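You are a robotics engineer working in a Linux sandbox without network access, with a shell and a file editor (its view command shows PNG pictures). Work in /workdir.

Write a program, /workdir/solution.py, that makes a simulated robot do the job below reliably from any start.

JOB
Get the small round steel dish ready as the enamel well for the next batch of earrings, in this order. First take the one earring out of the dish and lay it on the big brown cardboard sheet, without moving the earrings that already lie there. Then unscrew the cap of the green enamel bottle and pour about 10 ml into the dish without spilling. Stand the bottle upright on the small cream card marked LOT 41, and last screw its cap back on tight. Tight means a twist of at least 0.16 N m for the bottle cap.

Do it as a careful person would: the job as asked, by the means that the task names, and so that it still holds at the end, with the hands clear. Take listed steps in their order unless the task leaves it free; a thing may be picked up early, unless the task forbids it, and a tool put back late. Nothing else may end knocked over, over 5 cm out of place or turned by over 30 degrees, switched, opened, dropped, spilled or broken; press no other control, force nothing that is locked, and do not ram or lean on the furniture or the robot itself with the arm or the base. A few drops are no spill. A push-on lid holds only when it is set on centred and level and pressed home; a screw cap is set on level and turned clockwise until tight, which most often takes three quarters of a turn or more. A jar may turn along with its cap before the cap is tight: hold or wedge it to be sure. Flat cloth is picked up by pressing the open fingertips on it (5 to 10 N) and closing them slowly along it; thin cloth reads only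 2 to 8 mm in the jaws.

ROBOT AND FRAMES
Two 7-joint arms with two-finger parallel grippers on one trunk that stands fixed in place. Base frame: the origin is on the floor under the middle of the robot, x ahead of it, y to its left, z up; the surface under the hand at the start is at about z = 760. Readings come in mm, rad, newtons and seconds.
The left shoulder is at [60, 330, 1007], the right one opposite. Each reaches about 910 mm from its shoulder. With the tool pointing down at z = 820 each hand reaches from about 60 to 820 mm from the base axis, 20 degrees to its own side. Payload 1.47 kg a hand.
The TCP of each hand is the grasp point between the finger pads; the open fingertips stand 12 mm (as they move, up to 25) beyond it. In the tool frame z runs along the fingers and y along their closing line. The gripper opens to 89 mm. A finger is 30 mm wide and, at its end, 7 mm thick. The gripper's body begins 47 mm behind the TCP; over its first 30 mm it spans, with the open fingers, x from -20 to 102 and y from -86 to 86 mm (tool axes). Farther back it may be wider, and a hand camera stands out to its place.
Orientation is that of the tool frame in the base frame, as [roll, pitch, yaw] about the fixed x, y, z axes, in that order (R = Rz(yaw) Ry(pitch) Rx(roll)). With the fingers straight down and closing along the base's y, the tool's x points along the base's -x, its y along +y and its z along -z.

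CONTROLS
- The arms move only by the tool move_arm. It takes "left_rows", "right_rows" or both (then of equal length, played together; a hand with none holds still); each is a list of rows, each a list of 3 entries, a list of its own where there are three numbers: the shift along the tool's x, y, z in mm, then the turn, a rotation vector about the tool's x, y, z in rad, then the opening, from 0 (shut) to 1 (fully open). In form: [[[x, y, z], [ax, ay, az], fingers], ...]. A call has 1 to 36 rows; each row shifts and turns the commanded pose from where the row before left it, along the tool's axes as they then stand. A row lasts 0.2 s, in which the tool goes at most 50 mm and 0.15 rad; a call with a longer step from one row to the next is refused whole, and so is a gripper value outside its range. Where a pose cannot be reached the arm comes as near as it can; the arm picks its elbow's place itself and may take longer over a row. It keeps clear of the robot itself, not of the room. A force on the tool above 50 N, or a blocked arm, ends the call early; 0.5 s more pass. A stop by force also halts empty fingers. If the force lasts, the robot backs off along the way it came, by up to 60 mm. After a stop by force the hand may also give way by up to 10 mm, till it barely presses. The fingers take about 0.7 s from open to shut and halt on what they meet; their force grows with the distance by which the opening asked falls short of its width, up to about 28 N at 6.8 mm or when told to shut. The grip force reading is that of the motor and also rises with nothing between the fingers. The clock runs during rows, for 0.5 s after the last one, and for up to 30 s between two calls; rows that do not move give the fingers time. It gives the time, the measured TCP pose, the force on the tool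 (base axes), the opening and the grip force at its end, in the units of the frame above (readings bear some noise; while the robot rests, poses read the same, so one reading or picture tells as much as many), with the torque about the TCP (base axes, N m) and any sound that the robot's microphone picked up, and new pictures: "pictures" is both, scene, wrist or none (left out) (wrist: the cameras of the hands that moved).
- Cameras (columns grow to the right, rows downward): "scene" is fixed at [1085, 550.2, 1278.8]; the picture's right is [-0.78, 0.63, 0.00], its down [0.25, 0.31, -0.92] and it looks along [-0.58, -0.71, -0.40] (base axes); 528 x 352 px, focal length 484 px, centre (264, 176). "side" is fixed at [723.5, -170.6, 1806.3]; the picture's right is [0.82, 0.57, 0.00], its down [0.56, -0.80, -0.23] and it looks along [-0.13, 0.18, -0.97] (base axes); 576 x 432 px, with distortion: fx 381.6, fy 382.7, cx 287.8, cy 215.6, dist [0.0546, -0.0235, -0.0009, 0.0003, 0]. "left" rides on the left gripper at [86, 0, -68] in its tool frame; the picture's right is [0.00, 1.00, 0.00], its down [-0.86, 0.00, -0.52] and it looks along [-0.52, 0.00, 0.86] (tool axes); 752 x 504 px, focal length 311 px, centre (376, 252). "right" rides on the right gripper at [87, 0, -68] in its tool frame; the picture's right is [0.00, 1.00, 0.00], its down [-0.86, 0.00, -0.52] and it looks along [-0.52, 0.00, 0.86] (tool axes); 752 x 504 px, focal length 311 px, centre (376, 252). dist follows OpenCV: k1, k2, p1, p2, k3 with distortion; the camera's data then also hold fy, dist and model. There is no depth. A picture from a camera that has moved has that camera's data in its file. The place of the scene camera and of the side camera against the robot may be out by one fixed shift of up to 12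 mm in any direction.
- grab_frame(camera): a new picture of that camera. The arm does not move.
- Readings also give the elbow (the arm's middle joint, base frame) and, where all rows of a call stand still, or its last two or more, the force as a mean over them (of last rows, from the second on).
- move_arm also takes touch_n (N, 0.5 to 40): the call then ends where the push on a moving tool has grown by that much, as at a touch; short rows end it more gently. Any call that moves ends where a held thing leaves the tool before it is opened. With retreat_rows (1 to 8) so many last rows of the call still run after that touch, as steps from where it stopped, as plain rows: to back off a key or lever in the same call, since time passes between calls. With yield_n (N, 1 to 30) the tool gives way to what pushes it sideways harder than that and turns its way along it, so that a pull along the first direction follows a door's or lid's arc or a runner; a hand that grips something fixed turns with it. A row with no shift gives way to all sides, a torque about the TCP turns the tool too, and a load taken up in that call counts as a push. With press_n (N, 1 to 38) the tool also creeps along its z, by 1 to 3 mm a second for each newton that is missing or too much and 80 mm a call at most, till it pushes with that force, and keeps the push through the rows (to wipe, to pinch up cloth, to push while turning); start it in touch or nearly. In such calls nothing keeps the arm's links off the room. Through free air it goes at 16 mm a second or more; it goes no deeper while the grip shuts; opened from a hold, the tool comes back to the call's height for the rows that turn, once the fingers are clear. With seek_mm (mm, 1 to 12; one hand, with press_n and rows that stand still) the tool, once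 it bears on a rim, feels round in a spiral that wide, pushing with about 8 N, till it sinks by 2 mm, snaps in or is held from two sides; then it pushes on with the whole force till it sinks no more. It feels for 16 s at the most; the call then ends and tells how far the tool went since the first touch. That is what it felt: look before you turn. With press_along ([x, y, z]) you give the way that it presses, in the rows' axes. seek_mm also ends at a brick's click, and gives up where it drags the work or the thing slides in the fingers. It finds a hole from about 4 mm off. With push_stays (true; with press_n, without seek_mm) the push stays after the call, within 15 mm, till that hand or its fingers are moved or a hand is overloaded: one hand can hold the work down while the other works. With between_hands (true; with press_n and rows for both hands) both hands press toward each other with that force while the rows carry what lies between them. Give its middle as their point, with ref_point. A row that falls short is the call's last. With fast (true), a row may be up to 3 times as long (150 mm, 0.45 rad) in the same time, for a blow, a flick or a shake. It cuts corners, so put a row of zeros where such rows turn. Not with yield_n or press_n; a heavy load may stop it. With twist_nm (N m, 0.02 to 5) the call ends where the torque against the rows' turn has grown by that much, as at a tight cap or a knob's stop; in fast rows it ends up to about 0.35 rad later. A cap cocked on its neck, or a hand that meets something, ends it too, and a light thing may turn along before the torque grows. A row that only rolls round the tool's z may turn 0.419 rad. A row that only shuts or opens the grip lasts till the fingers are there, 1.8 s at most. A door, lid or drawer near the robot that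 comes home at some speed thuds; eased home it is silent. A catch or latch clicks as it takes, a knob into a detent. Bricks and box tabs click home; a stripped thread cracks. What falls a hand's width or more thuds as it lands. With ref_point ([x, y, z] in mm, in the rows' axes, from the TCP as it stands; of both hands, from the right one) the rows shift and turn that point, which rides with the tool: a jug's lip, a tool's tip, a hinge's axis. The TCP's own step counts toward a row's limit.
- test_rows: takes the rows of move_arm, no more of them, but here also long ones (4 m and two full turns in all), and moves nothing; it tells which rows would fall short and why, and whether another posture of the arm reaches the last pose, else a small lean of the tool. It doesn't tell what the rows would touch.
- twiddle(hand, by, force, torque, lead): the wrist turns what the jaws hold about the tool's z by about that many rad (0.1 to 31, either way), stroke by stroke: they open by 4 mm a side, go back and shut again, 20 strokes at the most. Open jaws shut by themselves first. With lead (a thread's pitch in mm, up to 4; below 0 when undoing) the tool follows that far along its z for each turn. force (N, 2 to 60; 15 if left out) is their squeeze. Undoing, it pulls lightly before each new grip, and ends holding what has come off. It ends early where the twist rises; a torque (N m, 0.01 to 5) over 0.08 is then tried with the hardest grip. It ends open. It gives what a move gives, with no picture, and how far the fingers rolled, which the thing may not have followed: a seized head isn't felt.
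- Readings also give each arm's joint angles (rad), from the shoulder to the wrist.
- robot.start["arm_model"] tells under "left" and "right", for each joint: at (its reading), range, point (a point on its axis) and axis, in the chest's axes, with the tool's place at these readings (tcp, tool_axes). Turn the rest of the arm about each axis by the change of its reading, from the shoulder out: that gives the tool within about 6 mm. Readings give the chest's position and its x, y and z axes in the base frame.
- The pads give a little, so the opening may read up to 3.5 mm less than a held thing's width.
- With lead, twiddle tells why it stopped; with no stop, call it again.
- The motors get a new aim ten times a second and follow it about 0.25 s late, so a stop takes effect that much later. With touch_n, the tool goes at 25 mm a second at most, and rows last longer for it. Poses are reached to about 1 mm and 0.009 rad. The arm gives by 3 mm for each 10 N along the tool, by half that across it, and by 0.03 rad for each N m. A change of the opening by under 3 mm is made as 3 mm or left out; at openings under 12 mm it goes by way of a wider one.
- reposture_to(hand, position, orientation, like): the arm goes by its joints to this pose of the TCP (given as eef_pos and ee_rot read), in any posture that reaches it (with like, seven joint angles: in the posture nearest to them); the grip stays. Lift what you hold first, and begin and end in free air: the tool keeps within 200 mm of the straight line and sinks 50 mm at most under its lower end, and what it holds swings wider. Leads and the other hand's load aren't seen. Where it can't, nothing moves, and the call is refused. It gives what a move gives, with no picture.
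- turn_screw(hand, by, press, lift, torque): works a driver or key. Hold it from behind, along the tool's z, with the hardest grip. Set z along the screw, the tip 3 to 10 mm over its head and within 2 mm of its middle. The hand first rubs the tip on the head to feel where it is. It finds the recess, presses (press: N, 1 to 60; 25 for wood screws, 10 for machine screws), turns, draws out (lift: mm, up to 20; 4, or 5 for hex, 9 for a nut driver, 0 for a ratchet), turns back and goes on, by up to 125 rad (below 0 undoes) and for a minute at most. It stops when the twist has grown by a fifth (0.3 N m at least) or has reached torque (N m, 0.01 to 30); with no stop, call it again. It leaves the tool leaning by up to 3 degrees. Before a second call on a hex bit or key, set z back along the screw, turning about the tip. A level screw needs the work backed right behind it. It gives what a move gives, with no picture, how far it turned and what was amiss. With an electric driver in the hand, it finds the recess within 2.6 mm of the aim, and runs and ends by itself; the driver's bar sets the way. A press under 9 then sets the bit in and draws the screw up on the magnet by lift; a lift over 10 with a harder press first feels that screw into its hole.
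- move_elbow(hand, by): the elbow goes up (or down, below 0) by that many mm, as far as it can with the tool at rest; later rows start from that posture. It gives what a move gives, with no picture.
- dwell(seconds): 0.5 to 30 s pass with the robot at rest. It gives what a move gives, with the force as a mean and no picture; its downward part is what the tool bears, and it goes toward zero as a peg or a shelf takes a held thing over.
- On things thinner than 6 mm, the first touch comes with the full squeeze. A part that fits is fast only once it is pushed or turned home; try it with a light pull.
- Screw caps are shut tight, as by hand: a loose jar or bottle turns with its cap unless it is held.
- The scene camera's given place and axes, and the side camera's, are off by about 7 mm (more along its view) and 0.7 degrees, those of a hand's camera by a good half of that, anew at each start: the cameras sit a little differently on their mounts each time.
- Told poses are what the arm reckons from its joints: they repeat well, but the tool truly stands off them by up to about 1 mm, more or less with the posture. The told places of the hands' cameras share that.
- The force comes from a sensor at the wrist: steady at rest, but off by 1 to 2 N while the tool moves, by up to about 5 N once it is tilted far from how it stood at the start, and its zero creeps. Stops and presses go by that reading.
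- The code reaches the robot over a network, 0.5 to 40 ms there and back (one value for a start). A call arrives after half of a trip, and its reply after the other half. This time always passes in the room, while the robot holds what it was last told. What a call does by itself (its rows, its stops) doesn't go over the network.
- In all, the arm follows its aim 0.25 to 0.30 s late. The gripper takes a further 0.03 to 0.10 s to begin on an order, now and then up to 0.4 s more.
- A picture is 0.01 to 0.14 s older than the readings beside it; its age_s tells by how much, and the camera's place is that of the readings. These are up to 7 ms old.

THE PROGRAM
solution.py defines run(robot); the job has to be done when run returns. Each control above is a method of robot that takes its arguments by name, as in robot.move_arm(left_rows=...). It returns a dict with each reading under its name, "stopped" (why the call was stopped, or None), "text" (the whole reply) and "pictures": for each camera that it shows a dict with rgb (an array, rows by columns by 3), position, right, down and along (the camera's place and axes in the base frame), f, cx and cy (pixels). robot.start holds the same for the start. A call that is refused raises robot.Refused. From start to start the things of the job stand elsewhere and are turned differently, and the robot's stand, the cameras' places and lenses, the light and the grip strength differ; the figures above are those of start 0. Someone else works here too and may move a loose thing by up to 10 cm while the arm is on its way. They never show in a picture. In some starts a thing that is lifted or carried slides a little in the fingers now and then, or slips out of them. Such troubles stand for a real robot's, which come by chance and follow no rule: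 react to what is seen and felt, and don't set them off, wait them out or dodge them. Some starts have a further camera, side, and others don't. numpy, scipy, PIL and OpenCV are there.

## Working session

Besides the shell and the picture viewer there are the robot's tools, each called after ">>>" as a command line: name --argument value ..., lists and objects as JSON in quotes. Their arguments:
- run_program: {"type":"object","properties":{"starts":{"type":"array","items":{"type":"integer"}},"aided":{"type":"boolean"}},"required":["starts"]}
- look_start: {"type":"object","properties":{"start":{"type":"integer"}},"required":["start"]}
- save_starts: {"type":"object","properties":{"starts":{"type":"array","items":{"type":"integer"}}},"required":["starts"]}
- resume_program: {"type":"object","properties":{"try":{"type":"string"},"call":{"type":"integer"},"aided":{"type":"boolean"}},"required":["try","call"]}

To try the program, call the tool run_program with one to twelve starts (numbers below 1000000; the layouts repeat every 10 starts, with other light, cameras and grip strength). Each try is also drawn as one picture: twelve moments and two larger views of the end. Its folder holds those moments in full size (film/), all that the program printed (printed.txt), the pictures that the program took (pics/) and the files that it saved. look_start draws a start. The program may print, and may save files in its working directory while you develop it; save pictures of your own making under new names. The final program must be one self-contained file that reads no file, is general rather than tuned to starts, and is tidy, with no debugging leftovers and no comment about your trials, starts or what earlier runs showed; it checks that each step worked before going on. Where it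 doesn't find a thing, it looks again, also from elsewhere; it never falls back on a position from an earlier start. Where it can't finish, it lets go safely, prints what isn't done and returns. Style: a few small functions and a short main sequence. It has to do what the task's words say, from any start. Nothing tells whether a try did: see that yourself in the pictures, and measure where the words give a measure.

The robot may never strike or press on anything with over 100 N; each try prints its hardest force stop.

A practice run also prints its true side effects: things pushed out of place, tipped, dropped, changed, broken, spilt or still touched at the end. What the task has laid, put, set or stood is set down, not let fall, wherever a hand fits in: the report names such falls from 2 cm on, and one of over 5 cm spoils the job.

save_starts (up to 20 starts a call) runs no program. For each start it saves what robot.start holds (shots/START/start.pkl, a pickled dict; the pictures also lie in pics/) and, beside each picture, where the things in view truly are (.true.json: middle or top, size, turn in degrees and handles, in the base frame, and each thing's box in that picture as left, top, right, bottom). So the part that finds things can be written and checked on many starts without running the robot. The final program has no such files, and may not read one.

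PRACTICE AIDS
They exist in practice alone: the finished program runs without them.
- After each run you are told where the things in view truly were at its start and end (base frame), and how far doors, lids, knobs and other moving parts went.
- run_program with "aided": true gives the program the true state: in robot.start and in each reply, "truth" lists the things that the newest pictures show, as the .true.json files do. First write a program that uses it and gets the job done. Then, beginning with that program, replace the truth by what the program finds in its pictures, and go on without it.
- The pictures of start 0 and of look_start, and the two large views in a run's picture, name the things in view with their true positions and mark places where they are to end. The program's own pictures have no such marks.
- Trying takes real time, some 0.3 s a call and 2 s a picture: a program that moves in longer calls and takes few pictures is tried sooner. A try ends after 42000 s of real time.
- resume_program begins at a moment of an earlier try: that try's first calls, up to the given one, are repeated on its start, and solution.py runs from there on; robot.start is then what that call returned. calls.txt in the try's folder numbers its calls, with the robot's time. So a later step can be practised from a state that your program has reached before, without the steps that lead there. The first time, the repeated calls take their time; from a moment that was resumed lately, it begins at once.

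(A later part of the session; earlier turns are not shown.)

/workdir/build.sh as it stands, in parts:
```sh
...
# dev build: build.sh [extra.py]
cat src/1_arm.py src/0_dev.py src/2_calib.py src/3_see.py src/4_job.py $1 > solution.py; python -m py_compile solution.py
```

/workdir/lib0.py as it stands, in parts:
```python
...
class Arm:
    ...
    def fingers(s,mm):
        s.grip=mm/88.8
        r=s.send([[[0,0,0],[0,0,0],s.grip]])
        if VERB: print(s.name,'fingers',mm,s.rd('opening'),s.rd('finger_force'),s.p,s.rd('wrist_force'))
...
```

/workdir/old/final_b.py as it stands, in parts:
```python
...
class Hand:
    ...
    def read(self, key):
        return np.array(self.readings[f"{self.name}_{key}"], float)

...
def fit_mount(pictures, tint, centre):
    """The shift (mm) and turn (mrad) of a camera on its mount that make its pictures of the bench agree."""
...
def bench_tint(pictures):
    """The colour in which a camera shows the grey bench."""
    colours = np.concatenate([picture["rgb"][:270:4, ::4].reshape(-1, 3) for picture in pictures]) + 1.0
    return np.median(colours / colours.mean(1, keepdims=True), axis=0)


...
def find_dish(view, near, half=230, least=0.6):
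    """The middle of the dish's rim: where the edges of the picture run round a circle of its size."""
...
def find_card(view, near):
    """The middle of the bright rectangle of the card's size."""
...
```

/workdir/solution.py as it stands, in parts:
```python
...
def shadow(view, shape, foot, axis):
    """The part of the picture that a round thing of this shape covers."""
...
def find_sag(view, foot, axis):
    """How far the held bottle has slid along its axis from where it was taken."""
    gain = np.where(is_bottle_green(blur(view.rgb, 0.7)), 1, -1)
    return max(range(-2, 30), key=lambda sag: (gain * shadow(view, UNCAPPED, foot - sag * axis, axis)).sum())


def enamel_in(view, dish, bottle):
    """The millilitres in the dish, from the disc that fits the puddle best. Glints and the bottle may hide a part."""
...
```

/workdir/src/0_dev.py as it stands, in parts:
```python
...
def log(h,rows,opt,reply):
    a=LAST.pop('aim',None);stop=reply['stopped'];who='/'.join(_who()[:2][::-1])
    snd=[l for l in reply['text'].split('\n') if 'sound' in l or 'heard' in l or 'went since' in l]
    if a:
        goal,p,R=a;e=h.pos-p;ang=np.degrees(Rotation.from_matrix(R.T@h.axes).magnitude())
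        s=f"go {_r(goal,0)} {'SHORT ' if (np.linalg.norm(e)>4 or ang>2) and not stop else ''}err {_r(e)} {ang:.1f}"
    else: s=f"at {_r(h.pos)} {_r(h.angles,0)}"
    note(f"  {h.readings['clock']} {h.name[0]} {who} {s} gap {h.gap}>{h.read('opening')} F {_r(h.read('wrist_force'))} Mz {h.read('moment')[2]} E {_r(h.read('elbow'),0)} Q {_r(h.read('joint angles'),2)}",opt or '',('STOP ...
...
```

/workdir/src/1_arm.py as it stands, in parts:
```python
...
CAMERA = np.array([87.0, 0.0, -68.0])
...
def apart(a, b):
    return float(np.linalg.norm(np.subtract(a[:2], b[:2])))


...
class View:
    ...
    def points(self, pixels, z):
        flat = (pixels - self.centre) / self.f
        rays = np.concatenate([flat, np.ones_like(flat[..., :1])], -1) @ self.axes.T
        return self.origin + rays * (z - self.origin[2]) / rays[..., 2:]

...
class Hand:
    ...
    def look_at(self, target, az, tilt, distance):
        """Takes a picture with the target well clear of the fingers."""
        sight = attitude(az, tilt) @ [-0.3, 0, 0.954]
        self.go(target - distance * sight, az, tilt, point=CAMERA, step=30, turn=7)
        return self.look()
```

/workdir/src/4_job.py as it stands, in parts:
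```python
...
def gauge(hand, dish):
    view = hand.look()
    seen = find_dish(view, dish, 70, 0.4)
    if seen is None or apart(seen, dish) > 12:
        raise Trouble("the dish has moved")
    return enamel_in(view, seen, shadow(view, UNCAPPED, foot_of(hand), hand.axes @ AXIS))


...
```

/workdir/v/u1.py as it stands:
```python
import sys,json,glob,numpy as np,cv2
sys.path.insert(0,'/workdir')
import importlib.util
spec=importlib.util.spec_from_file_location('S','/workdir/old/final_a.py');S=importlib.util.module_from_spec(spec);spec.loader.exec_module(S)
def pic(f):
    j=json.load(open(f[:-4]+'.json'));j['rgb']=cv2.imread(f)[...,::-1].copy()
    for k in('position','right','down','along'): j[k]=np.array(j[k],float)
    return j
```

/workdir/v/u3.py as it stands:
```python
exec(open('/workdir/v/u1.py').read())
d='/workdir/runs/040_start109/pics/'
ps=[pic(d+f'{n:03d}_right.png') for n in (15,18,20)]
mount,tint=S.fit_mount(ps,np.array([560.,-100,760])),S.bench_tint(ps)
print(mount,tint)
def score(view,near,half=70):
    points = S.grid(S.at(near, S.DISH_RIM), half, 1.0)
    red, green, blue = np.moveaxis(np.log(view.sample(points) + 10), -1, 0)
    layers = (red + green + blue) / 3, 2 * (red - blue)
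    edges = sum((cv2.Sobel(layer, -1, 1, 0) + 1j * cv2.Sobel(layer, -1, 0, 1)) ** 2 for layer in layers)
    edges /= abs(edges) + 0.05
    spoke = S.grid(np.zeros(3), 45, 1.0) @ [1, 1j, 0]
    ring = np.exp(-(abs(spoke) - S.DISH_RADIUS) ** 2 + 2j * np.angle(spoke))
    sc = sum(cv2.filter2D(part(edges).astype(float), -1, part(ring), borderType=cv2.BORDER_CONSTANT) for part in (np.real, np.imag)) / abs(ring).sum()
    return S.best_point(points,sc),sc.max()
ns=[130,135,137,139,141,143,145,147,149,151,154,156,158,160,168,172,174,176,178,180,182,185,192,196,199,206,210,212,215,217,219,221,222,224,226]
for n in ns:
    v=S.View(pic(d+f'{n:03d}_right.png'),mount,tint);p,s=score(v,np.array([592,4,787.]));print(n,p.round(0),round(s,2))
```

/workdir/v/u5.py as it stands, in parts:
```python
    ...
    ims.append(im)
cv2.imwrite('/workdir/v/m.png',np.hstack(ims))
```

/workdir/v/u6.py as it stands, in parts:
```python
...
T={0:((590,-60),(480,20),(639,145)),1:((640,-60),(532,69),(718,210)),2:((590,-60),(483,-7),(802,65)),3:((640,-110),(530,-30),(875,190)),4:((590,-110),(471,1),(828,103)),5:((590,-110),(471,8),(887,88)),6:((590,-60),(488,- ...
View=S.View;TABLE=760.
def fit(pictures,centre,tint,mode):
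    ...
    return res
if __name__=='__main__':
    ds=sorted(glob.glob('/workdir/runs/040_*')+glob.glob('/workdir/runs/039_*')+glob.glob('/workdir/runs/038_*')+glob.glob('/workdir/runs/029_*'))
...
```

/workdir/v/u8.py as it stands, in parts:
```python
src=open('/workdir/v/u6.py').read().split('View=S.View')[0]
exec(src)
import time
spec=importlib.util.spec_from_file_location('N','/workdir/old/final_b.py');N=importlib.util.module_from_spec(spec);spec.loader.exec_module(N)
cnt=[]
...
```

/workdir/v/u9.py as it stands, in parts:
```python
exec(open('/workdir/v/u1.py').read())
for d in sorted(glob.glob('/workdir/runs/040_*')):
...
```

>>> run_program --starts '[109,69,65,102,29,79]' --aided true

```text
start 109: the program ran to its end; ended at 39 s after 29 calls; force stops 0; side effects: none; picture: runs/041_start109/film.png
truly, at the start (base frame, mm): green earring middle [590.0, -10.0, 769.0], turned 90.0 degrees; cardboard sheet middle [758.0, -133.0, 762.0], turned 90.0 degrees; green enamel bottle middle [677.0, 252.0, 806.0], turned 153.0 degrees; steel dish middle [590.0, -10.0, 774.0], turned 90.0 degrees; lot card middle [511.0, 104.0, 760.0], turned 76.0 degrees; bottle cap middle [515.0, 380.0, 852.0], turned 90.0 degrees; bottle cap middle [570.0, 325.0, 852.0], turned 90.0 degrees; black enamel bottle middle [515.0, 380.0, 808.0], turned 90.0 degrees; bottle cap middle [510.0, 500.0, 864.0], turned -90.0 degrees; bottle cap middle [575.0, 435.0, 852.0], turned 90.0 degrees; yellow enamel bottle middle [570.0, 325.0, 808.0], turned 90.0 degrees; white enamel bottle middle [575.0, 435.0, 808.0], turned 90.0 degrees; hardener bottle middle [510.0, 500.0, 814.0], turned -90.0 degrees; bottle cap middle [677.0, 252.0, 848.0], turned 153.0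 degrees; spray button middle [684.0, 137.0, 861.0], slid to -0.0 (shut 0.0, open 5.0); wooden stirrer middle [515.0, 597.0, 828.0], turned 90.0 degrees
truly, at the end (base frame, mm): green earring middle [590.0, -10.0, 769.0], turned 90.0 degrees; cardboard sheet middle [758.0, -133.0, 762.0], turned 90.0 degrees; green enamel bottle middle [677.0, 252.0, 806.0], turned 153.0 degrees; steel dish middle [590.0, -10.0, 774.0], turned 90.0 degrees; lot card middle [511.0, 104.0, 760.0], turned 76.0 degrees; bottle cap middle [515.0, 380.0, 852.0], turned 90.0 degrees; bottle cap middle [570.0, 325.0, 852.0], turned 90.0 degrees; red earring middle [713.0, 16.0, 762.0], turned -101.0 degrees; red earring middle [712.0, 17.0, 768.0], turned -22.0 degrees; red earring middle [712.0, 26.0, 772.0], turned -55.0 degrees; red earring middle [715.0, 25.0, 769.0], turned -87.0 degrees; red earring middle [722.0, 15.0, 766.0], turned -49.0 degrees; red earring middle [712.0, 27.0, 762.0], turned 94.0 degrees; red earring middle [726.0, 12.0, 771.0], turned 82.0 degrees; black enamel bottle middle [515.0, 380.0, 808.0], turned 90.0 degrees; red earring middle [716.0, 24.0, 764.0], turned -7.0 degrees
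truly, parts that move: spray button slides from 0 (shut) to 5 (open) mm: -0 at the start, -0 to -0 on the way, -0 at the end

start 69: the program ran to its end; ended at 40 s after 29 calls; force stops 0; side effects: none; picture: runs/041_start69/film.png
truly, at the start (base frame, mm): green earring middle [590.0, -10.0, 769.0], turned 90.0 degrees; cardboard sheet middle [758.0, -133.0, 762.0], turned 90.0 degrees; green enamel bottle middle [677.0, 252.0, 806.0], turned 153.0 degrees; steel dish middle [590.0, -10.0, 774.0], turned 90.0 degrees; lot card middle [511.0, 104.0, 760.0], turned 76.0 degrees; bottle cap middle [515.0, 380.0, 852.0], turned 90.0 degrees; bottle cap middle [570.0, 325.0, 852.0], turned 90.0 degrees; black enamel bottle middle [515.0, 380.0, 808.0], turned 90.0 degrees; yellow enamel bottle middle [570.0, 325.0, 808.0], turned 90.0 degrees; bottle cap middle [575.0, 435.0, 852.0], turned 90.0 degrees; bottle cap middle [510.0, 500.0, 864.0], turned -90.0 degrees; bottle cap middle [677.0, 252.0, 848.0], turned 153.0 degrees; spray button middle [684.0, 137.0, 861.0], slid to -0.0 (shut 0.0, open 5.0); white enamel bottle middle [575.0, 435.0, 808.0], turned 90.0 degrees; hardener bottle middle [510.0, 500.0, 814.0], turned -90.0 degrees; cigarette butt middle [575.0, -390.0, 767.0], turned -20.0 degrees
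truly, at the end (base frame, mm): green earring middle [590.0, -10.0, 769.0], turned 90.0 degrees; cardboard sheet middle [758.0, -133.0, 762.0], turned 90.0 degrees; green enamel bottle middle [677.0, 252.0, 806.0], turned 153.0 degrees; steel dish middle [590.0, -10.0, 774.0], turned 90.0 degrees; lot card middle [511.0, 104.0, 760.0], turned 76.0 degrees; bottle cap middle [515.0, 380.0, 852.0], turned 90.0 degrees; bottle cap middle [570.0, 325.0, 852.0], turned 90.0 degrees; red earring middle [713.0, 16.0, 762.0], turned -101.0 degrees; red earring middle [712.0, 17.0, 768.0], turned -22.0 degrees; red earring middle [712.0, 26.0, 772.0], turned -55.0 degrees; red earring middle [715.0, 25.0, 769.0], turned -87.0 degrees; red earring middle [722.0, 15.0, 766.0], turned -49.0 degrees; red earring middle [712.0, 27.0, 762.0], turned 94.0 degrees; red earring middle [726.0, 12.0, 771.0], turned 82.0 degrees; black enamel bottle middle [515.0, 380.0, 808.0], turned 90.0 degrees; red earring middle [716.0, 24.0, 764.0], turned -7.0 degrees
truly, parts that move: spray button slides from 0 (shut) to 5 (open) mm: -0 at the start, -0 to -0 on the way, -0 at the end

start 65: the program ran to its end; ended at 40 s after 29 calls; force stops 0; side effects: none; picture: runs/041_start65/film.png
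truly, at the start (base frame, mm): cardboard sheet middle [758.0, -233.0, 762.0], turned 90.0 degrees; green enamel bottle middle [887.0, 88.0, 806.0], turned 13.0 degrees; steel dish middle [590.0, -110.0, 774.0], turned 90.0 degrees; lot card middle [471.0, 8.0, 760.0], turned -178.0 degrees; bottle cap middle [515.0, 280.0, 852.0], turned 90.0 degrees; bottle cap middle [570.0, 225.0, 852.0], turned 90.0 degrees; black enamel bottle middle [515.0, 280.0, 808.0], turned 90.0 degrees; yellow enamel bottle middle [570.0, 225.0, 808.0], turned 90.0 degrees; bottle cap middle [575.0, 335.0, 852.0], turned 90.0 degrees; spray button middle [685.0, 37.0, 861.0], slid to -0.0 (shut 0.0, open 5.0); bottle cap middle [510.0, 400.0, 864.0], turned -90.0 degrees; white enamel bottle middle [575.0, 335.0, 808.0], turned 90.0 degrees; thinner spray bottle middle [685.0, 37.0, 805.0], turned 30.0 degrees; hardener bottle middle [510.0, 400.0, 814.0], turned -90.0 degrees
truly, at the end (base frame, mm): green earring middle [590.0, -110.0, 769.0], turned 90.0 degrees; cardboard sheet middle [758.0, -233.0, 762.0], turned 90.0 degrees; green enamel bottle middle [887.0, 88.0, 806.0], turned 13.0 degrees; steel dish middle [590.0, -110.0, 774.0], turned 90.0 degrees; lot card middle [471.0, 8.0, 760.0], turned -178.0 degrees; bottle cap middle [515.0, 280.0, 852.0], turned 90.0 degrees; bottle cap middle [510.0, 400.0, 864.0], turned -90.0 degrees; spray button middle [685.0, 37.0, 861.0], slid to -0.0 (shut 0.0, open 5.0); red earring middle [713.0, -74.0, 772.0], turned -55.0 degrees; red earring middle [712.0, -83.0, 768.0], turned -22.0 degrees; red earring middle [713.0, -84.0, 762.0], turned -101.0 degrees; red earring middle [715.0, -75.0, 769.0], turned -87.0 degrees; red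 earring middle [712.0, -73.0, 762.0], turned 94.0 degrees; red earring middle [717.0, -62.0, 765.0], turned 136.0 degrees; thinner spray bottle middle [685.0, 37.0, 805.0], turned 30.0 degrees; red earring middle [716.0, -76.0, 764.0], turned -7.0 degrees
truly, parts that move: spray button slides from 0 (shut) to 5 (open) mm: -0 at the start, -0 to -0 on the way, -0 at the end

start 102: the program ran to its end; ended at 38 s after 29 calls; force stops 0; side effects: none; picture: runs/041_start102/film.png
truly, at the start (base frame, mm): green earring middle [590.0, -60.0, 769.0], turned 90.0 degrees; cardboard sheet middle [758.0, -183.0, 762.0], turned 90.0 degrees; green enamel bottle middle [802.0, 65.0, 806.0], turned -55.0 degrees; steel dish middle [590.0, -60.0, 774.0], turned 90.0 degrees; lot card middle [483.0, -7.0, 760.0], turned 8.0 degrees; bottle cap middle [570.0, 275.0, 852.0], turned 90.0 degrees; bottle cap middle [515.0, 330.0, 852.0], turned 90.0 degrees; spray button middle [685.0, 87.0, 861.0], slid to -0.0 (shut 0.0, open 5.0); yellow enamel bottle middle [570.0, 275.0, 808.0], turned 90.0 degrees; black enamel bottle middle [515.0, 330.0, 808.0], turned 90.0 degrees; bottle cap middle [575.0, 385.0, 852.0], turned 90.0 degrees; thinner spray bottle middle [685.0, 87.0, 805.0], turned 30.0 degrees; bottle cap middle [742.0, 125.0, 837.0], turned 90.0 degrees; bottle cap middle [510.0, 450.0, 864.0], turned -90.0 degrees; white enamel bottle middle [575.0, 385.0, 808.0], turned 90.0 degrees; red enamel bottle middle [742.0, 125.0, 800.0], turned 90.0 degrees
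truly, at the end (base frame, mm): green earring middle [590.0, -60.0, 769.0], turned 90.0 degrees; cardboard sheet middle [758.0, -183.0, 762.0], turned 90.0 degrees; green enamel bottle middle [802.0, 65.0, 806.0], turned -55.0 degrees; steel dish middle [590.0, -60.0, 774.0], turned 90.0 degrees; lot card middle [483.0, -7.0, 760.0], turned 8.0 degrees; bottle cap middle [515.0, 330.0, 852.0], turned 90.0 degrees; red earring middle [713.0, -24.0, 772.0], turned -55.0 degrees; red earring middle [713.0, -34.0, 762.0], turned -101.0 degrees; red earring middle [712.0, -33.0, 768.0], turned -22.0 degrees; red earring middle [715.0, -25.0, 769.0], turned -87.0 degrees; red earring middle [712.0, -23.0, 762.0], turned 94.0 degrees; red earring middle [716.0, -26.0, 764.0], turned -7.0 degrees; red earring middle [722.0, -35.0, 766.0], turned -49.0 degrees; red earring middle [726.0, -38.0, 771.0], turned 82.0 degrees; red earring middle [717.0, -12.0, 765.0], turned 136.0 degrees; bottle cap middle [570.0, 275.0, 852.0], turned 90.0 degrees
truly, parts that move: spray button slides from 0 (shut) to 5 (open) mm: -0 at the start, -0 to -0 on the way, -0 at the end

start 29: the program ran to its end; ended at 41 s after 29 calls; force stops 0; side effects: none; picture: runs/041_start29/film.png
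truly, at the start (base frame, mm): green earring middle [590.0, -11.0, 769.0], turned 90.0 degrees; cardboard sheet middle [758.0, -134.0, 762.0], turned 90.0 degrees; green enamel bottle middle [677.0, 252.0, 806.0], turned 153.0 degrees; steel dish middle [590.0, -10.0, 774.0], turned 90.0 degrees; lot card middle [511.0, 104.0, 760.0], turned 76.0 degrees; bottle cap middle [515.0, 380.0, 852.0], turned 90.0 degrees; bottle cap middle [570.0, 325.0, 852.0], turned 90.0 degrees; black enamel bottle middle [515.0, 380.0, 808.0], turned 90.0 degrees; yellow enamel bottle middle [570.0, 325.0, 808.0], turned 90.0 degrees; bottle cap middle [575.0, 435.0, 852.0], turned 90.0 degrees; bottle cap middle [677.0, 252.0, 848.0], turned 152.0 degrees; spray button middle [685.0, 136.0, 861.0], slid to -0.0 (shut 0.0, open 5.0); bottle cap middle [510.0, 500.0, 864.0], turned -90.0 degrees; white enamel bottle middle [575.0, 435.0, 808.0], turned 90.0 degrees; thinner spray bottle middle [685.0, 136.0, 805.0], turned 30.0 degrees; hardener bottle middle [510.0, 500.0, 814.0], turned -90.0 degrees
truly, at the end (base frame, mm): green earring middle [590.0, -11.0, 769.0], turned 90.0 degrees; cardboard sheet middle [758.0, -134.0, 762.0], turned 90.0 degrees; green enamel bottle middle [677.0, 252.0, 806.0], turned 153.0 degrees; steel dish middle [590.0, -10.0, 774.0], turned 90.0 degrees; lot card middle [511.0, 104.0, 760.0], turned 76.0 degrees; bottle cap middle [515.0, 380.0, 852.0], turned 90.0 degrees; bottle cap middle [570.0, 325.0, 852.0], turned 90.0 degrees; red earring middle [713.0, 15.0, 762.0], turned -101.0 degrees; red earring middle [712.0, 16.0, 768.0], turned -22.0 degrees; red earring middle [713.0, 25.0, 772.0], turned -55.0 degrees; red earring middle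 [715.0, 24.0, 769.0], turned -87.0 degrees; red earring middle [722.0, 15.0, 766.0], turned -50.0 degrees; red earring middle [712.0, 27.0, 762.0], turned 94.0 degrees; black enamel bottle middle [515.0, 380.0, 808.0], turned 90.0 degrees; red earring middle [726.0, 11.0, 771.0], turned 82.0 degrees; red earring middle [716.0, 23.0, 764.0], turned -7.0 degrees
truly, parts that move: spray button slides from 0 (shut) to 5 (open) mm: -0 at the start, -0 to -0 on the way, -0 at the end

start 79: the program ran to its end; ended at 39 s after 29 calls; force stops 0; side effects: none; picture: runs/041_start79/film.png
truly, at the start (base frame, mm): green earring middle [590.0, -10.0, 769.0], turned 90.0 degrees; cardboard sheet middle [758.0, -133.0, 762.0], turned 90.0 degrees; green enamel bottle middle [677.0, 252.0, 806.0], turned 153.0 degrees; steel dish middle [590.0, -10.0, 774.0], turned 90.0 degrees; lot card middle [511.0, 104.0, 760.0], turned 76.0 degrees; bottle cap middle [515.0, 380.0, 852.0], turned 90.0 degrees; bottle cap middle [570.0, 325.0, 852.0], turned 90.0 degrees; black enamel bottle middle [515.0, 380.0, 808.0], turned 90.0 degrees; yellow enamel bottle middle [570.0, 325.0, 808.0], turned 90.0 degrees; bottle cap middle [575.0, 435.0, 852.0], turned 90.0 degrees; bottle cap middle [510.0, 500.0, 864.0], turned -90.0 degrees; bottle cap middle [677.0, 252.0, 848.0], turned 153.0 degrees; white enamel bottle middle [575.0, 435.0, 808.0], turned 90.0 degrees; spray button middle [684.0, 137.0, 861.0], slid to -0.0 (shut 0.0, open 5.0); hardener bottle middle [510.0, 500.0, 814.0], turned -90.0 degrees; thinner spray bottle middle [684.0, 137.0, 805.0], turned 30.0 degrees
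truly, at the end (base frame, mm): green earring middle [590.0, -10.0, 769.0], turned 90.0 degrees; cardboard sheet middle [758.0, -133.0, 762.0], turned 90.0 degrees; green enamel bottle middle [677.0, 252.0, 806.0], turned 153.0 degrees; steel dish middle [590.0, -10.0, 774.0], turned 90.0 degrees; lot card middle [511.0, 104.0, 760.0], turned 76.0 degrees; bottle cap middle [515.0, 380.0, 852.0], turned 90.0 degrees; bottle cap middle [570.0, 325.0, 852.0], turned 90.0 degrees; red earring middle [713.0, 16.0, 762.0], turned -101.0 degrees; red earring middle [712.0, 17.0, 768.0], turned -22.0 degrees; red earring middle [712.0, 26.0, 772.0], turned -55.0 degrees; red earring middle [715.0, 25.0, 769.0], turned -87.0 degrees; red earring middle [722.0, 15.0, 766.0], turned -49.0 degrees; red earring middle [712.0, 27.0, 762.0], turned 94.0 degrees; red earring middle [726.0, 12.0, 771.0], turned 82.0 degrees; black enamel bottle middle [515.0, 380.0, 808.0], turned 90.0 degrees; red earring middle [716.0, 24.0, 764.0], turned -7.0 degrees
truly, parts that move: spray button slides from 0 (shut) to 5 (open) mm: -0 at the start, -0 to -0 on the way, -0 at the end
```

```bash
cd /workdir && python final.py >/dev/null; cat > v/u10.py <<'EOF'
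src=open('/workdir/v/u6.py').read().split('View=S.View')[0]
exec(src)
spec=importlib.util.spec_from_file_location('N','/workdir/old/final_b.py');N=importlib.util.module_from_spec(spec);spec.loader.exec_module(N)
def one(d):
    s=int(d.split('start')[1]);dish,card,bot=T[s%10];View=S.View;txt=d[-9:]+'\n'
    P=pickle.load(open(d+'/P.pkl','rb'));tint=S.bench_tint([p[0] for p in P[:3]]);mid=np.array([560.,-100,760])
    txt+='  settle mrad '+str([round(1000*np.linalg.norm(np.subtract(a['along'],b['along'])),1) for a,b in P])+f" age {P[0][0]['age_s']}\n"
    for name,k,idx in(('now3',0,(0,1,2)),('rest3',1,(0,1,2)),('rest+4',1,(0,1,2,4)),('rest+6',1,(0,1,2,6)),('rest+7',1,(0,1,2,7)),('restall',1,range(8))):
        m=N.fit_mount([P[i][k] for i in idx],tint,mid)
        cs=[p[:2]-card for q in P if (p:=S.find_card(View(q[k],m,tint),np.r_[card,760.])) is not None]
        ds=[p[:2]-dish for q in P[3:] if (p:=S.find_dish(View(q[k],m,tint),np.r_[dish,787.],70,.5)) is not None]
        txt+=f"  {name:8} {m.round(1)} card {np.median(cs,0).round(1)} dish {np.linalg.norm(ds,axis=1).round(1)}\n"
    print(txt,end='',flush=True)
if __name__=='__main__':
    np.set_printoptions(suppress=True,legacy='1.25')
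    Pool(2).map(one,sorted(glob.glob('/workdir/runs/041_*')),1)
EOF
OMP_NUM_THREADS=1 OPENBLAS_NUM_THREADS=1 timeout 570 python v/u10.py
```

```text
_start109
  settle mrad [0.8, 0.1, 0.4, 0.4, 1.5, 0.7, 0.6, 1.7] age 0.105
  now3     [-0.7  1.8  5.9  6.6  0.4  1.2] card [-2.4  0.7] dish [1.  2.2 1.  1.4 3. ]
  rest3    [-0.7  1.8  4.9  5.2 -0.1  4.3] card [-1.9  1.2] dish [1.  1.4 1.  1.4 1.4]
  rest+4   [-0.3  2.3  5.6  6.2 -1.   6.8] card [-1.3  0.5] dish [1. 1. 1. 1. 1.]
  rest+6   [-0.5  2.2  5.7  5.8 -0.6  6.5] card [-1.5  0.3] dish [1. 1. 1. 1. 1.]
  rest+7   [-0.7  1.9  6.3  5.6 -0.3  5.7] card [-1.7  0.1] dish [1. 2. 1. 2. 2.]
  restall  [-0.1  2.   6.1  5.8 -1.6  7.7] card [-1.   0.2] dish [1.  1.  1.4 1.  2. ]
_start102
  settle mrad [2.8, 1.5, 4.2, 0.6, 2.1, 1.6, 1.4, 3.0] age 0.118
  now3     [-1.   2.5 -2.3  1.4  0.9  1.6] card [-0.9 -0.6] dish [2.2 3.2 1.  1.  2.8]
  rest3    [-0.3  2.6 -4.   2.6 -0.6  2.1] card [-0.9 -0.3] dish [0.  1.  0.  1.4 2. ]
  rest+4   [-0.3  2.9 -3.8  3.2 -0.5  3.5] card [-0.7 -0.4] dish [0.  1.  0.  1.4 1.4]
  rest+6   [-0.1  3.1 -3.7  3.6 -1.1  4. ] card [-0.7 -0.5] dish [0.  1.  0.  1.4 1.4]
  rest+7   [-0.4  2.6 -3.3  2.8 -0.4  2.7] card [-0.7 -0.4] dish [0.  2.  0.  1.4 2.2]
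  restall  [-0.1  3.1 -3.1  4.  -0.5  4.7] card [-0.4 -0.6] dish [1.  2.  0.  1.4 1.4]
1_start29
  settle mrad [1.3, 0.9, 0.4, 1.7, 1.1, 1.1, 1.4, 0.7] age 0.019
  now3     [-3.7 -1.  -7.9  3.4 -3.1 -0.1] card [1.9 0.7] dish [1.4 2.2 1.4 3.2 2. ]
  rest3    [-3.9 -1.1 -7.9  3.6 -2.5 -0.4] card [1.7 0.7] dish [1.4 1.  1.4 2.2 2. ]
  rest+4   [-3.8 -0.9 -6.9  3.9 -2.8 -0. ] card [ 1.8 -0.2] dish [2.2 1.  2.2 3.  1. ]
  rest+6   [-4.  -1.1 -7.7  4.2 -2.3 -0.8] card [1.4 0.6] dish [1.4 2.2 1.4 2.  1.4]
  rest+7   [-3.7 -1.1 -7.4  3.6 -2.9 -0.3] card [1.8 0.3] dish [1.4 2.2 1.4 2.2 1.4]
  restall  [-3.8 -1.1 -6.6  3.7 -2.8 -0.4] card [ 1.7 -0.3] dish [2.2 1.  2.2 3.  1. ]
1_start65
  settle mrad [0.5, 2.8, 1.0, 0.6, 0.4, 1.0, 0.5, 1.5] age 0.041
  now3     [-3.2 -0.5 -1.7 -4.5 -3.3 -2.5] card [1.2 1.7] dish [2.2 2.  2.  2.  1.4]
  rest3    [-3.2 -0.2 -1.7 -3.3 -2.8 -1.2] card [1.3 1.8] dish [2.2 2.  2.  2.  2. ]
  rest+4   [-3.5 -0.3 -1.8 -3.5 -2.1 -2.7] card [1.1 1.8] dish [2.2 2.  2.  2.2 2. ]
  rest+6   [-3.2 -0.1 -2.1 -3.2 -2.7 -1.5] card [1.2 2.2] dish [2.2 2.  2.  2.2 2. ]
  rest+7   [-3.2 -0.4 -2.4 -3.9 -3.  -2.6] card [1.  2.2] dish [2.2 2.  2.  2.2 2. ]
  restall  [-3.5 -0.4 -2.2 -3.9 -2.6 -2.4] card [0.9 2. ] dish [2.2 2.  2.  2.2 2. ]
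1_start69
  settle mrad [1.2, 0.4, 1.0, 0.1, 0.9, 1.3, 0.6, 0.8] age 0.104
  now3     [ 3.7 -0.8  5.  -8.   6.8 -0.3] card [-0.   0.4] dish [1.  2.2 2.2 2.2 1.4]
  rest3    [ 3.9 -0.5  4.5 -7.7  7.3 -3. ] card [0.2 0.3] dish [1.  1.4 1.  1.4 1.4]
  rest+4   [ 3.9 -0.5  4.3 -7.3  7.4 -4.2] card [-0.3  0.4] dish [1.  1.  1.  1.4 1. ]
  rest+6   [ 3.5 -0.7  4.2 -8.   8.6 -6. ] card [-0.6  0.4] dish [1.  1.  1.  1.4 1. ]
  rest+7   [ 4.  -0.8  4.3 -8.3  7.2 -3.4] card [-0.2  0.5] dish [1. 1. 1. 1. 1.]
  restall  [ 3.9 -0.8  4.4 -8.5  7.5 -5.1] card [-0.4  0.3] dish [1.  1.  1.  1.4 1. ]
1_start79
  settle mrad [2.0, 0.8, 0.8, 1.1, 1.3, 0.5, 0.9, 1.5] age 0.031
  now3     [-1.9 -1.  -0.3  0.5  0.7 -0.4] card [-1.4  2.9] dish [1.4 2.2 1.4 1.4 2.2]
  rest3    [-2.2 -0.7  0.9  0.5  0.9  0.5] card [-1.4  2. ] dish [1.4 2.2 1.4 1.4 2.2]
  rest+4   [-2.  -0.7  0.7  0.6  0.5  0.9] card [-1.2  2.1] dish [1.4 2.2 1.4 1.4 2.2]
  rest+6   [-2.1 -0.8  1.2  0.1  0.7  0.9] card [-1.4  1.7] dish [1.4 2.2 1.  2.  2.2]
  rest+7   [-2.  -0.9  0.4 -0.2  0.5  0.2] card [-1.4  2.3] dish [1.4 1.4 1.4 1.4 2.2]
  restall  [-1.8 -0.9  0.9 -0.4 -0.1  1.5] card [-1.2  1.9] dish [1.4 2.2 1.  1.  2.2]
```

```bash
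cd /workdir && ls -d runs/020_* runs/021_* runs/012_*; cat > v/u11.py <<'EOF'
s=open('/workdir/v/u3.py').read()
exec(s.split("d='/workdir")[0]);exec('def score'+s.split('def score')[1].split('ns=[')[0])
def pourviews(d):
    for f in sorted(glob.glob(d+'/pics/*_right.png')):
        p=pic(f)
        if 860<p['position'][2]<925 and -0.75<p['along'][1]<-0.1 and p['right'][0]>0.98: yield f,p
for d in sorted(glob.glob('/workdir/runs/02[01]_*')+glob.glob('/workdir/runs/012_*')):
    r=[]
    for f,p in pourviews(d):
        v=S.View(p);near=v.points(np.array([376.,215]),787);q,sc=score(v,near);r.append((round(float(sc),2),int(S.apart(q,near))))
    print(d[-11:],r[::2])
for d in sorted(glob.glob('/workdir/runs/040_*')):
    r=[];ps=[pic(f) for f in sorted(glob.glob(d+'/pics/*_right.png'))[1:4]];tint=S.bench_tint(ps);m=S.fit_mount(ps,np.array([560.,-100,760]))
    for f,p in pourviews(d):
        v=S.View(p,m,tint);near=v.points(np.array([376.,215]),787);q,sc=score(v,near);r.append(round(float(sc),2))
    print(d[-11:],min(r),np.median(r),len(r))
EOF
python v/u11.py
```

```text
runs/012_start0
runs/020_start21
runs/021_start34
/012_start0 [(0.23, 16)]
020_start21 [(0.23, 22)]
021_start34 [(0.22, 14)]
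40_start100 0.58 0.63 28
40_start101 0.56 0.64 39
40_start102 0.43 0.53 43
40_start103 0.63 0.67 27
40_start104 0.57 0.63 39
40_start105 0.58 0.68 41
40_start106 0.55 0.62 39
40_start107 0.6 0.66 36
40_start108 0.54 0.63 40
40_start109 0.38 0.48 28
```

```bash
cd /workdir && cat > v/u12.py <<'EOF'
import glob,re,collections
S=collections.defaultdict(list)
for f in glob.glob('runs/03[4-9]_*/log.txt'):
    tag=None
    for l in open(f):
        if m:=re.match(r'\s+pic \d+ (\S+)',l): tag=m[1]
        if m:=re.match(r'\s+dish \[.*\] (\S+)',l): S[tag].append(float(m[1]))
import numpy as np
for k,v in S.items(): print(k,len(v),np.percentile(v,[0,5,25,45,55,75,100]).round(2), sorted(x for x in v if .2<x<.62)[:40] if 'earring' in k else '')
EOF
python v/u12.py
```

```text
look_around-survey 34 [0.78 0.78 0.79 0.81 0.85 0.91 0.93] 
move_earring-locate 20 [0.75 0.76 0.85 0.88 0.88 0.89 0.91] []
carry_earring-look_at_earring 42 [0.17 0.18 0.25 0.3  0.71 0.8  0.89] [0.22, 0.22, 0.22, 0.24, 0.24, 0.25, 0.25, 0.25, 0.26, 0.27, 0.27, 0.27, 0.27, 0.28, 0.3, 0.3, 0.53]
open_bottle-locate 34 [0.74 0.76 0.78 0.79 0.81 0.9  0.92] 
pour_portion-locate 22 [0.71 0.72 0.76 0.89 0.9  0.91 0.92] 
pour_portion-gauge 838 [0.36 0.47 0.54 0.59 0.62 0.67 0.81] 
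poses-locate 6 [0.58 0.58 0.6  0.62 0.64 0.66 0.69] 
```

```bash
cd /workdir && python - <<'EOF'
def sub(f,a,b):
    s=open(f).read(); assert s.count(a)==1,(f,a); open(f,'w').write(s.replace(a,b))
sub('src/1_arm.py','''        """Takes a picture with the target well clear of the fingers."""''','''        """Takes a picture with the target well clear of the fingers, once the arm has settled."""''')
sub('src/1_arm.py',"""point=CAMERA, step=30, turn=7)
""","""point=CAMERA, step=30, turn=7)
        self.readings.update(self.robot.dwell(seconds=0.7))
""")
sub('src/4_job.py',"seen = find_dish(view, dish, 70, 0.4)","seen = find_dish(view, dish, 70, 0.28)")
EOF
python final.py && python -m py_compile solution.py && cp solution.py old/final_c.py
cat > v/u13.py <<'EOF'
# last gauge view of each try, with the gauge's reading
exec(open('/workdir/v/u1.py').read().replace('final_a','final_c'))
ims=[]
for d in sorted(glob.glob(f'/workdir/runs/{sys.argv[1]}_*')):
    fs=sorted(glob.glob(d+'/pics/*_right.png'))[1:]
    ps=[pic(f) for f in fs[:3]];tint=S.bench_tint(ps);m=S.fit_mount(ps,tint,np.array([560.,-100,760]))
    p=[q for q in map(pic,fs) if 860<q['position'][2]<935 and -0.75<q['along'][1]<0 and q['right'][0]>0.99][-1]
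    v=S.View(p,m,tint);dish=S.find_dish(v,v.points(np.array([376.,215]),787),70,.28)
    told=np.column_stack([p[k] for k in('right','down','along')]);cam=np.array([[0,1,0],[-.857,0,-.515],[-.515,0,.857]]).T
    axes=told@cam.T;pos=p['position']-axes@S.CAMERA
    foot=pos+axes@S.FOOT;sag=S.find_sag(v,foot,axes@S.AXIS)
    ml=S.enamel_in(v,dish,S.shadow(v,S.UNCAPPED,foot-sag*axes@S.AXIS,axes@S.AXIS))
    im=p['rgb'][60:360,226:526,::-1].copy();cv2.putText(im,f'{d[-3:]} {ml:.1f} ml',(5,25),0,0.8,(0,255,255),2);ims.append(im);print(d[-3:],round(ml,1),'sag',sag)
while len(ims)%6: ims.append(ims[0]*0)
cv2.imwrite('/workdir/v/m.png',np.vstack([np.hstack(ims[i:i+6]) for i in range(0,len(ims),6)]))
EOF
python v/u13.py 040
```

```text
unused arg move_earring left
unused arg pour left
unused arg stand_on_card left
941 lines; longest 129
100 11.5 sag -1
101 10.3 sag -1
102 10.8 sag -1
103 9.8 sag -2
104 9.6 sag 1
105 10.3 sag -1
106 11.6 sag -1
107 11.3 sag -2
108 11.2 sag -1
109 0.3 sag 14
```

View /workdir/v/m.png

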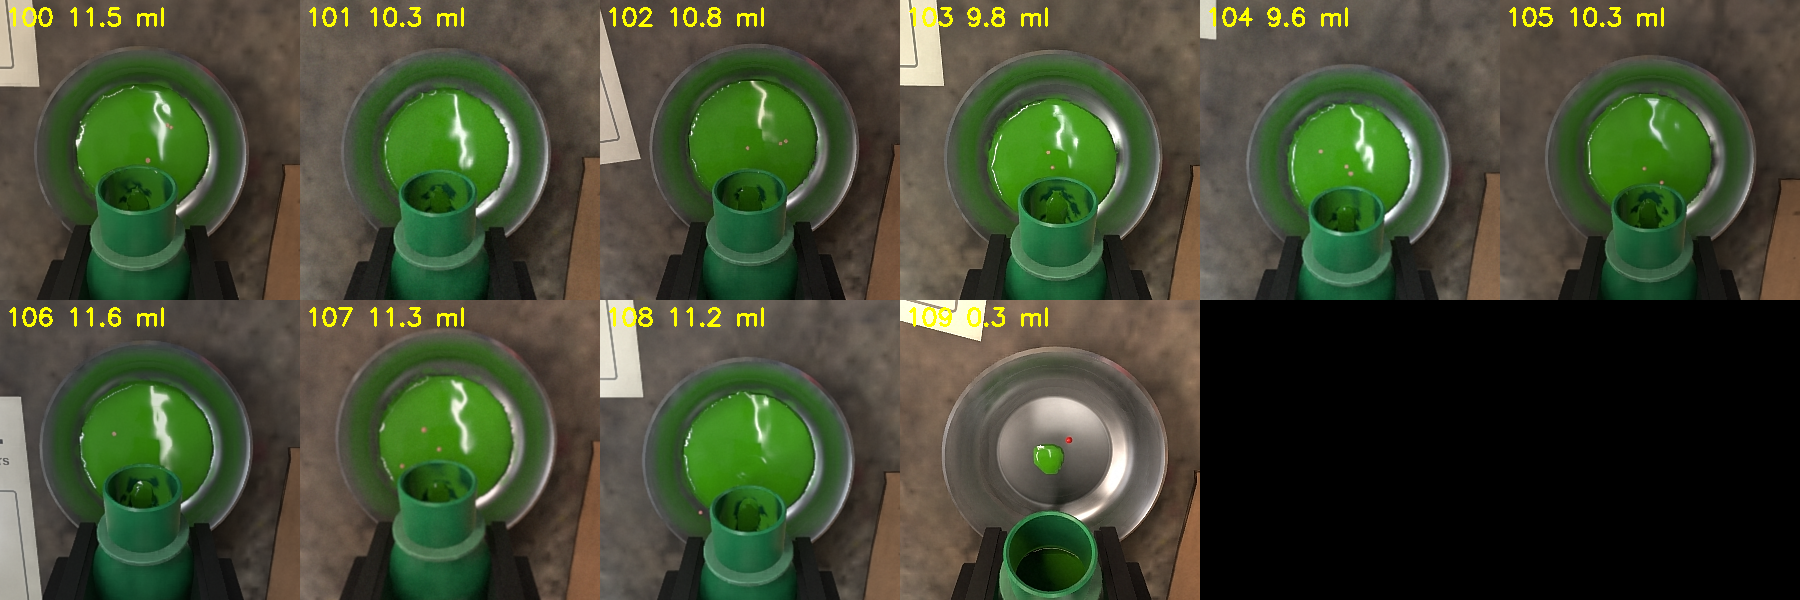

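```bash
cd /workdir && cat > v/u14.py <<'EOF'
exec(open('/workdir/v/u1.py').read().replace('final_a','final_c'))
spec=importlib.util.spec_from_file_location('O','/workdir/old/final_a.py');O=importlib.util.module_from_spec(spec);spec.loader.exec_module(O)
for d in sorted(glob.glob(f'/workdir/runs/{sys.argv[1]}_*')):
    fs=sorted(glob.glob(d+'/pics/*_right.png'))[1:]
    ps=[pic(f) for f in fs[:3]];tint=S.bench_tint(ps);mid=np.array([560.,-100,760])
    m=O.fit_mount(ps,mid) if len(sys.argv)>2 else S.fit_mount(ps,tint,mid)
    out=[]
    for p in [q for q in map(pic,fs) if 860<q['position'][2]<935 and -0.75<q['along'][1]<0 and q['right'][0]>0.99]:
        v=S.View(p,m,tint);dish=S.find_dish(v,v.points(np.array([376.,215]),787),70,.28)
        told=np.column_stack([p[k] for k in('right','down','along')]);cam=np.array([[0,1,0],[-.857,0,-.515],[-.515,0,.857]]).T
        axes=told@cam.T;pos=p['position']-axes@S.CAMERA
        foot=pos+axes@S.FOOT
        ml=S.enamel_in(v,dish,S.shadow(v,S.UNCAPPED,foot,axes@S.AXIS))
        if ml>0: out.append(f"{np.degrees(np.arccos((axes@S.AXIS)[2])):.0f}:{ml:.1f}")
    print(d[-3:],*out)
EOF
python v/u14.py 040 old; for d in runs/039_start7[1-5]; do grep -hE "ANGLE|POURED" $d/log.txt | awk '/ANGLE/&&$4>0{printf "%s:%s ",$2,$4}/POURED/{printf "-> %.1f\n",$2}'; done; grep -h "grab_frame" runs/040_start100/calls.txt | sed -n 25,60p | awk '{printf "%s ",$2}'
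```

```text
100 92:1.2 92:2.7 92:4.0 92:4.8 92:5.6 92:6.5 92:7.1 92:7.5 92:7.6 93:8.8 93:9.0 93:9.4 94:10.3 69:11.1
101 90:0.5 90:1.3 90:1.9 90:2.3 90:2.8 90:3.1 90:3.3 91:4.4 91:4.8 91:5.1 91:5.3 92:6.1 92:6.2 92:6.7 92:7.0 92:7.2 92:7.2 93:7.9 93:8.1 93:8.4 93:8.7 93:8.9 93:8.9 94:9.3 94:9.4 69:10.0
102 92:0.2 92:0.6 92:1.0 92:1.3 92:1.7 92:1.9 92:2.0 93:2.7 93:2.9 94:3.4 95:3.8 95:4.2 95:4.7 95:5.1 95:5.4 95:5.6 95:5.7 95:6.5 95:6.8 95:7.0 95:7.2 96:7.7 96:7.8 97:8.4 97:8.5 98:9.1 98:9.2 99:9.8 74:10.3
103 96:3.4 96:4.6 96:5.7 96:6.7 96:7.5 96:8.1 96:8.6 96:8.9 96:9.3 96:9.7 71:9.8
104 90:1.0 90:1.5 90:1.9 90:2.3 90:2.7 90:3.1 90:3.6 90:3.9 90:4.2 90:4.6 90:4.9 90:5.1 90:5.3 90:5.6 90:5.8 91:6.3 91:6.3 92:7.3 92:7.6 92:7.9 92:8.0 93:8.7 93:8.6 94:9.2 94:9.6 69:9.4
105 94:1.3 94:2.1 94:2.5 94:3.2 94:3.6 94:3.9 94:4.4 94:4.7 94:5.0 94:5.4 94:5.6 94:5.8 94:6.1 94:6.2 94:6.5 94:6.6 95:7.1 95:7.3 96:7.7 96:8.1 96:8.4 96:8.6 97:8.9 97:9.1 98:9.7 73:10.3
106 88:0.5 88:0.9 88:1.2 88:1.7 88:2.1 88:2.4 88:2.6 89:3.1 89:3.2 90:4.2 90:4.5 90:4.8 90:5.0 91:6.0 91:6.4 91:6.8 91:7.0 91:7.5 91:7.7 91:7.9 92:8.5 92:8.6 93:9.1 93:9.4 93:9.5 94:10.4 69:11.2
107 94:1.6 94:2.2 94:2.8 94:3.3 94:3.7 94:4.1 94:4.6 94:5.0 94:5.4 94:5.6 94:5.9 94:6.1 95:6.8 95:7.2 95:7.4 96:8.0 96:8.0 97:8.9 97:9.2 99:9.8 73:11.0
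108 92:1.2 92:1.8 92:2.2 92:2.7 92:3.1 92:3.2 93:3.7 93:4.3 93:4.7 93:5.2 93:5.7 93:6.2 93:6.4 93:6.6 93:7.0 93:7.2 93:7.3 94:7.9 94:8.0 95:8.5 95:8.9 96:9.1 96:9.4 96:9.5 97:9.9 72:10.9
109
94:1.1 94:1.7 94:1.9 94:2.1 95:2.3 95:2.4 96:2.8 96:2.9 97:3.4 97:3.7 97:4.1 97:4.4 97:4.7 97:4.9 98:5.3 98:5.6 98:5.7 99:6.2 99:6.5 99:6.9 99:7.1 100:7.5 100:7.6 101:8.3 101:8.8 101:9.0 102:9.2 102:9.7 -> 10.5
92:0.5 92:1.0 92:1.6 92:1.9 92:2.1 93:2.7 93:2.8 94:4.0 94:4.5 94:4.7 94:5.1 94:5.4 94:5.6 95:6.3 95:6.6 95:6.7 96:7.4 96:7.7 96:8.2 96:8.3 97:8.9 97:9.0 98:9.6 -> 10.8
92:0.2 92:0.4 92:0.9 92:1.1 92:1.4 92:1.7 92:1.7 93:2.4 93:2.6 93:2.9 93:3.2 93:3.4 93:3.6 94:4.3 94:4.5 94:4.8 94:4.9 95:5.5 95:5.7 95:6.2 95:6.5 95:6.8 95:6.9 96:7.7 96:7.8 97:8.4 97:8.6 97:8.9 97:9.1 98:9.5 -> 9.4
90:0.4 90:0.7 90:1.0 90:1.3 90:1.6 90:1.8 91:2.4 91:2.7 91:3.1 91:3.4 91:3.5 92:4.1 92:4.6 92:5.0 92:5.3 92:5.8 92:6.1 92:6.4 92:6.6 93:7.2 93:7.3 94:7.8 94:7.9 95:8.5 95:8.8 95:9.1 95:9.2 96:9.6 -> 9.8
146.8 149.5 149.6 152.5 153.3 154.2 155.0 156.0 157.0 157.8 158.6 159.6 160.6 162.2 163.0 163.9 164.7 165.5 165.9 166.2 166.6 166.9 167.3 167.6 168.0 168.3 169.2 169.6 169.9 170.8 173.8 175.4 177.6 180.2 189.5 193.3 
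```

```bash
cd /workdir && cat e15.py; sed -n 118,150p runs/040_start104/calls.txt | tr '\n' ';'; ls runs/040_start104/pics | grep right.png | tr '\n' ' ' | cut -c200-900
```

```text
def resume(robot,src,i):
    readings=dict(robot.start);left,right=Hand(robot,"left",readings),Hand(robot,"right",readings)
    where,left.mount,left.tint,right.mount,right.tint,left.gap,right.gap=pickle.load(open(f'/workdir/runs/{src}/state{i}.pkl','rb'))
    return left,right,where
PROF={'019_start21':"140.0:39 141.4:20 142.2:18 143.1:16 144.1:14 144.9:12 145.7:10 146.5:8 147.3:6 148.2:4 149.0:2 149.8:0 150.9:-1 152.0:-2 152.8:-3 153.7:-4 154.5:-5 155.3:-6 156.4:-7 159.6:-8 161.5:-9 162.6:-10 163.8:-11 165.1:14 168.2:39",
'019_start34':"138.8:39 140.1:20 141.0:18 142.0:16 142.7:14 143.5:12 144.3:10 145.1:8 145.9:6 146.7:4 147.6:2 148.5:0 149.4:-2 150.5:-4 151.4:-6 152.2:-8 153.3:-9 155.9:-10 157.5:-11 158.6:-12 160.0:-13 161.1:-14 162.4:-15 163.8:10 166.9:39"}
def run(robot):
    src='019_start21' if abs(robot.start['clock']-134.6)<0.3 else '019_start34'
    left,h,where=resume(robot,src,2)
    prof=[tuple(map(float,s.split(':'))) for s in PROF[src].split()]
    spot=np.array([430.,-170,DISH_RIM])
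    h.rise(865);tip(h,spot,45)
    t0=h.readings['clock']-prof[0][0];last=39
    for t,tilt in prof[1:]:
        dur=0.7 if abs(tilt-last)<3 else 1.1
        wait=t+t0-dur-h.readings['clock']
        if wait>0.03 and tilt!=39: time.sleep(wait)
        if tilt==39:
            h.play([STILL]*5);h.look()
        tip(h,spot,84-tilt,turn=8.4 if tilt>last else 7);last=tilt
        note('T',round(h.readings['clock']-t0,1),t,tilt)
    h.look_at(at(spot,760),90,45,220)
118 156.2 s grab_frame;119 157.0 s move_arm;120 157.0 s grab_frame;121 157.8 s move_arm;122 157.8 s grab_frame;123 158.8 s move_arm;124 158.8 s grab_frame;125 159.6 s move_arm;126 159.7 s grab_frame;127 160.4 s move_arm;128 160.5 s grab_frame;129 161.3 s move_arm;130 161.3 s grab_frame;131 162.2 s move_arm;132 162.3 s grab_frame;133 163.1 s move_arm;134 163.1 s grab_frame;135 163.9 s move_arm;136 163.9 s grab_frame;137 164.7 s move_arm;138 164.8 s grab_frame;139 165.1 s grab_frame;140 165.4 s grab_frame;141 165.8 s grab_frame;142 166.1 s grab_frame;143 166.5 s grab_frame;144 166.8 s grab_frame;145 167.2 s grab_frame;146 167.5 s grab_frame;147 167.9 s grab_frame;148 168.2 s grab_frame;149 168.6 s grab_frame;150 168.9 s grab_frame;_right.png 090_right.png 092_right.png 123_right.png 125_right.png 127_right.png 130_right.png 132_right.png 135_right.png 137_right.png 139_right.png 141_right.png 144_right.png 146_right.png 148_right.png 150_right.png 152_right.png 154_right.png 156_right.png 158_right.png 160_right.png 162_right.png 163_right.png 164_right.png 166_right.png 167_right.png 168_right.png 169_right.png 170_right.png 171_right.png 172_right.png 173_right.png 174_right.png 175_right.png 176_right.png 177_right.png 179_right.png 180_right.png 182_right.png 183_right.png 184_right.png 185_right.png 187_right.png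 188_right.png 191_right.png 192_right.png 195_right.png 197_right.png 199_right.png 202_right.png 209_
```

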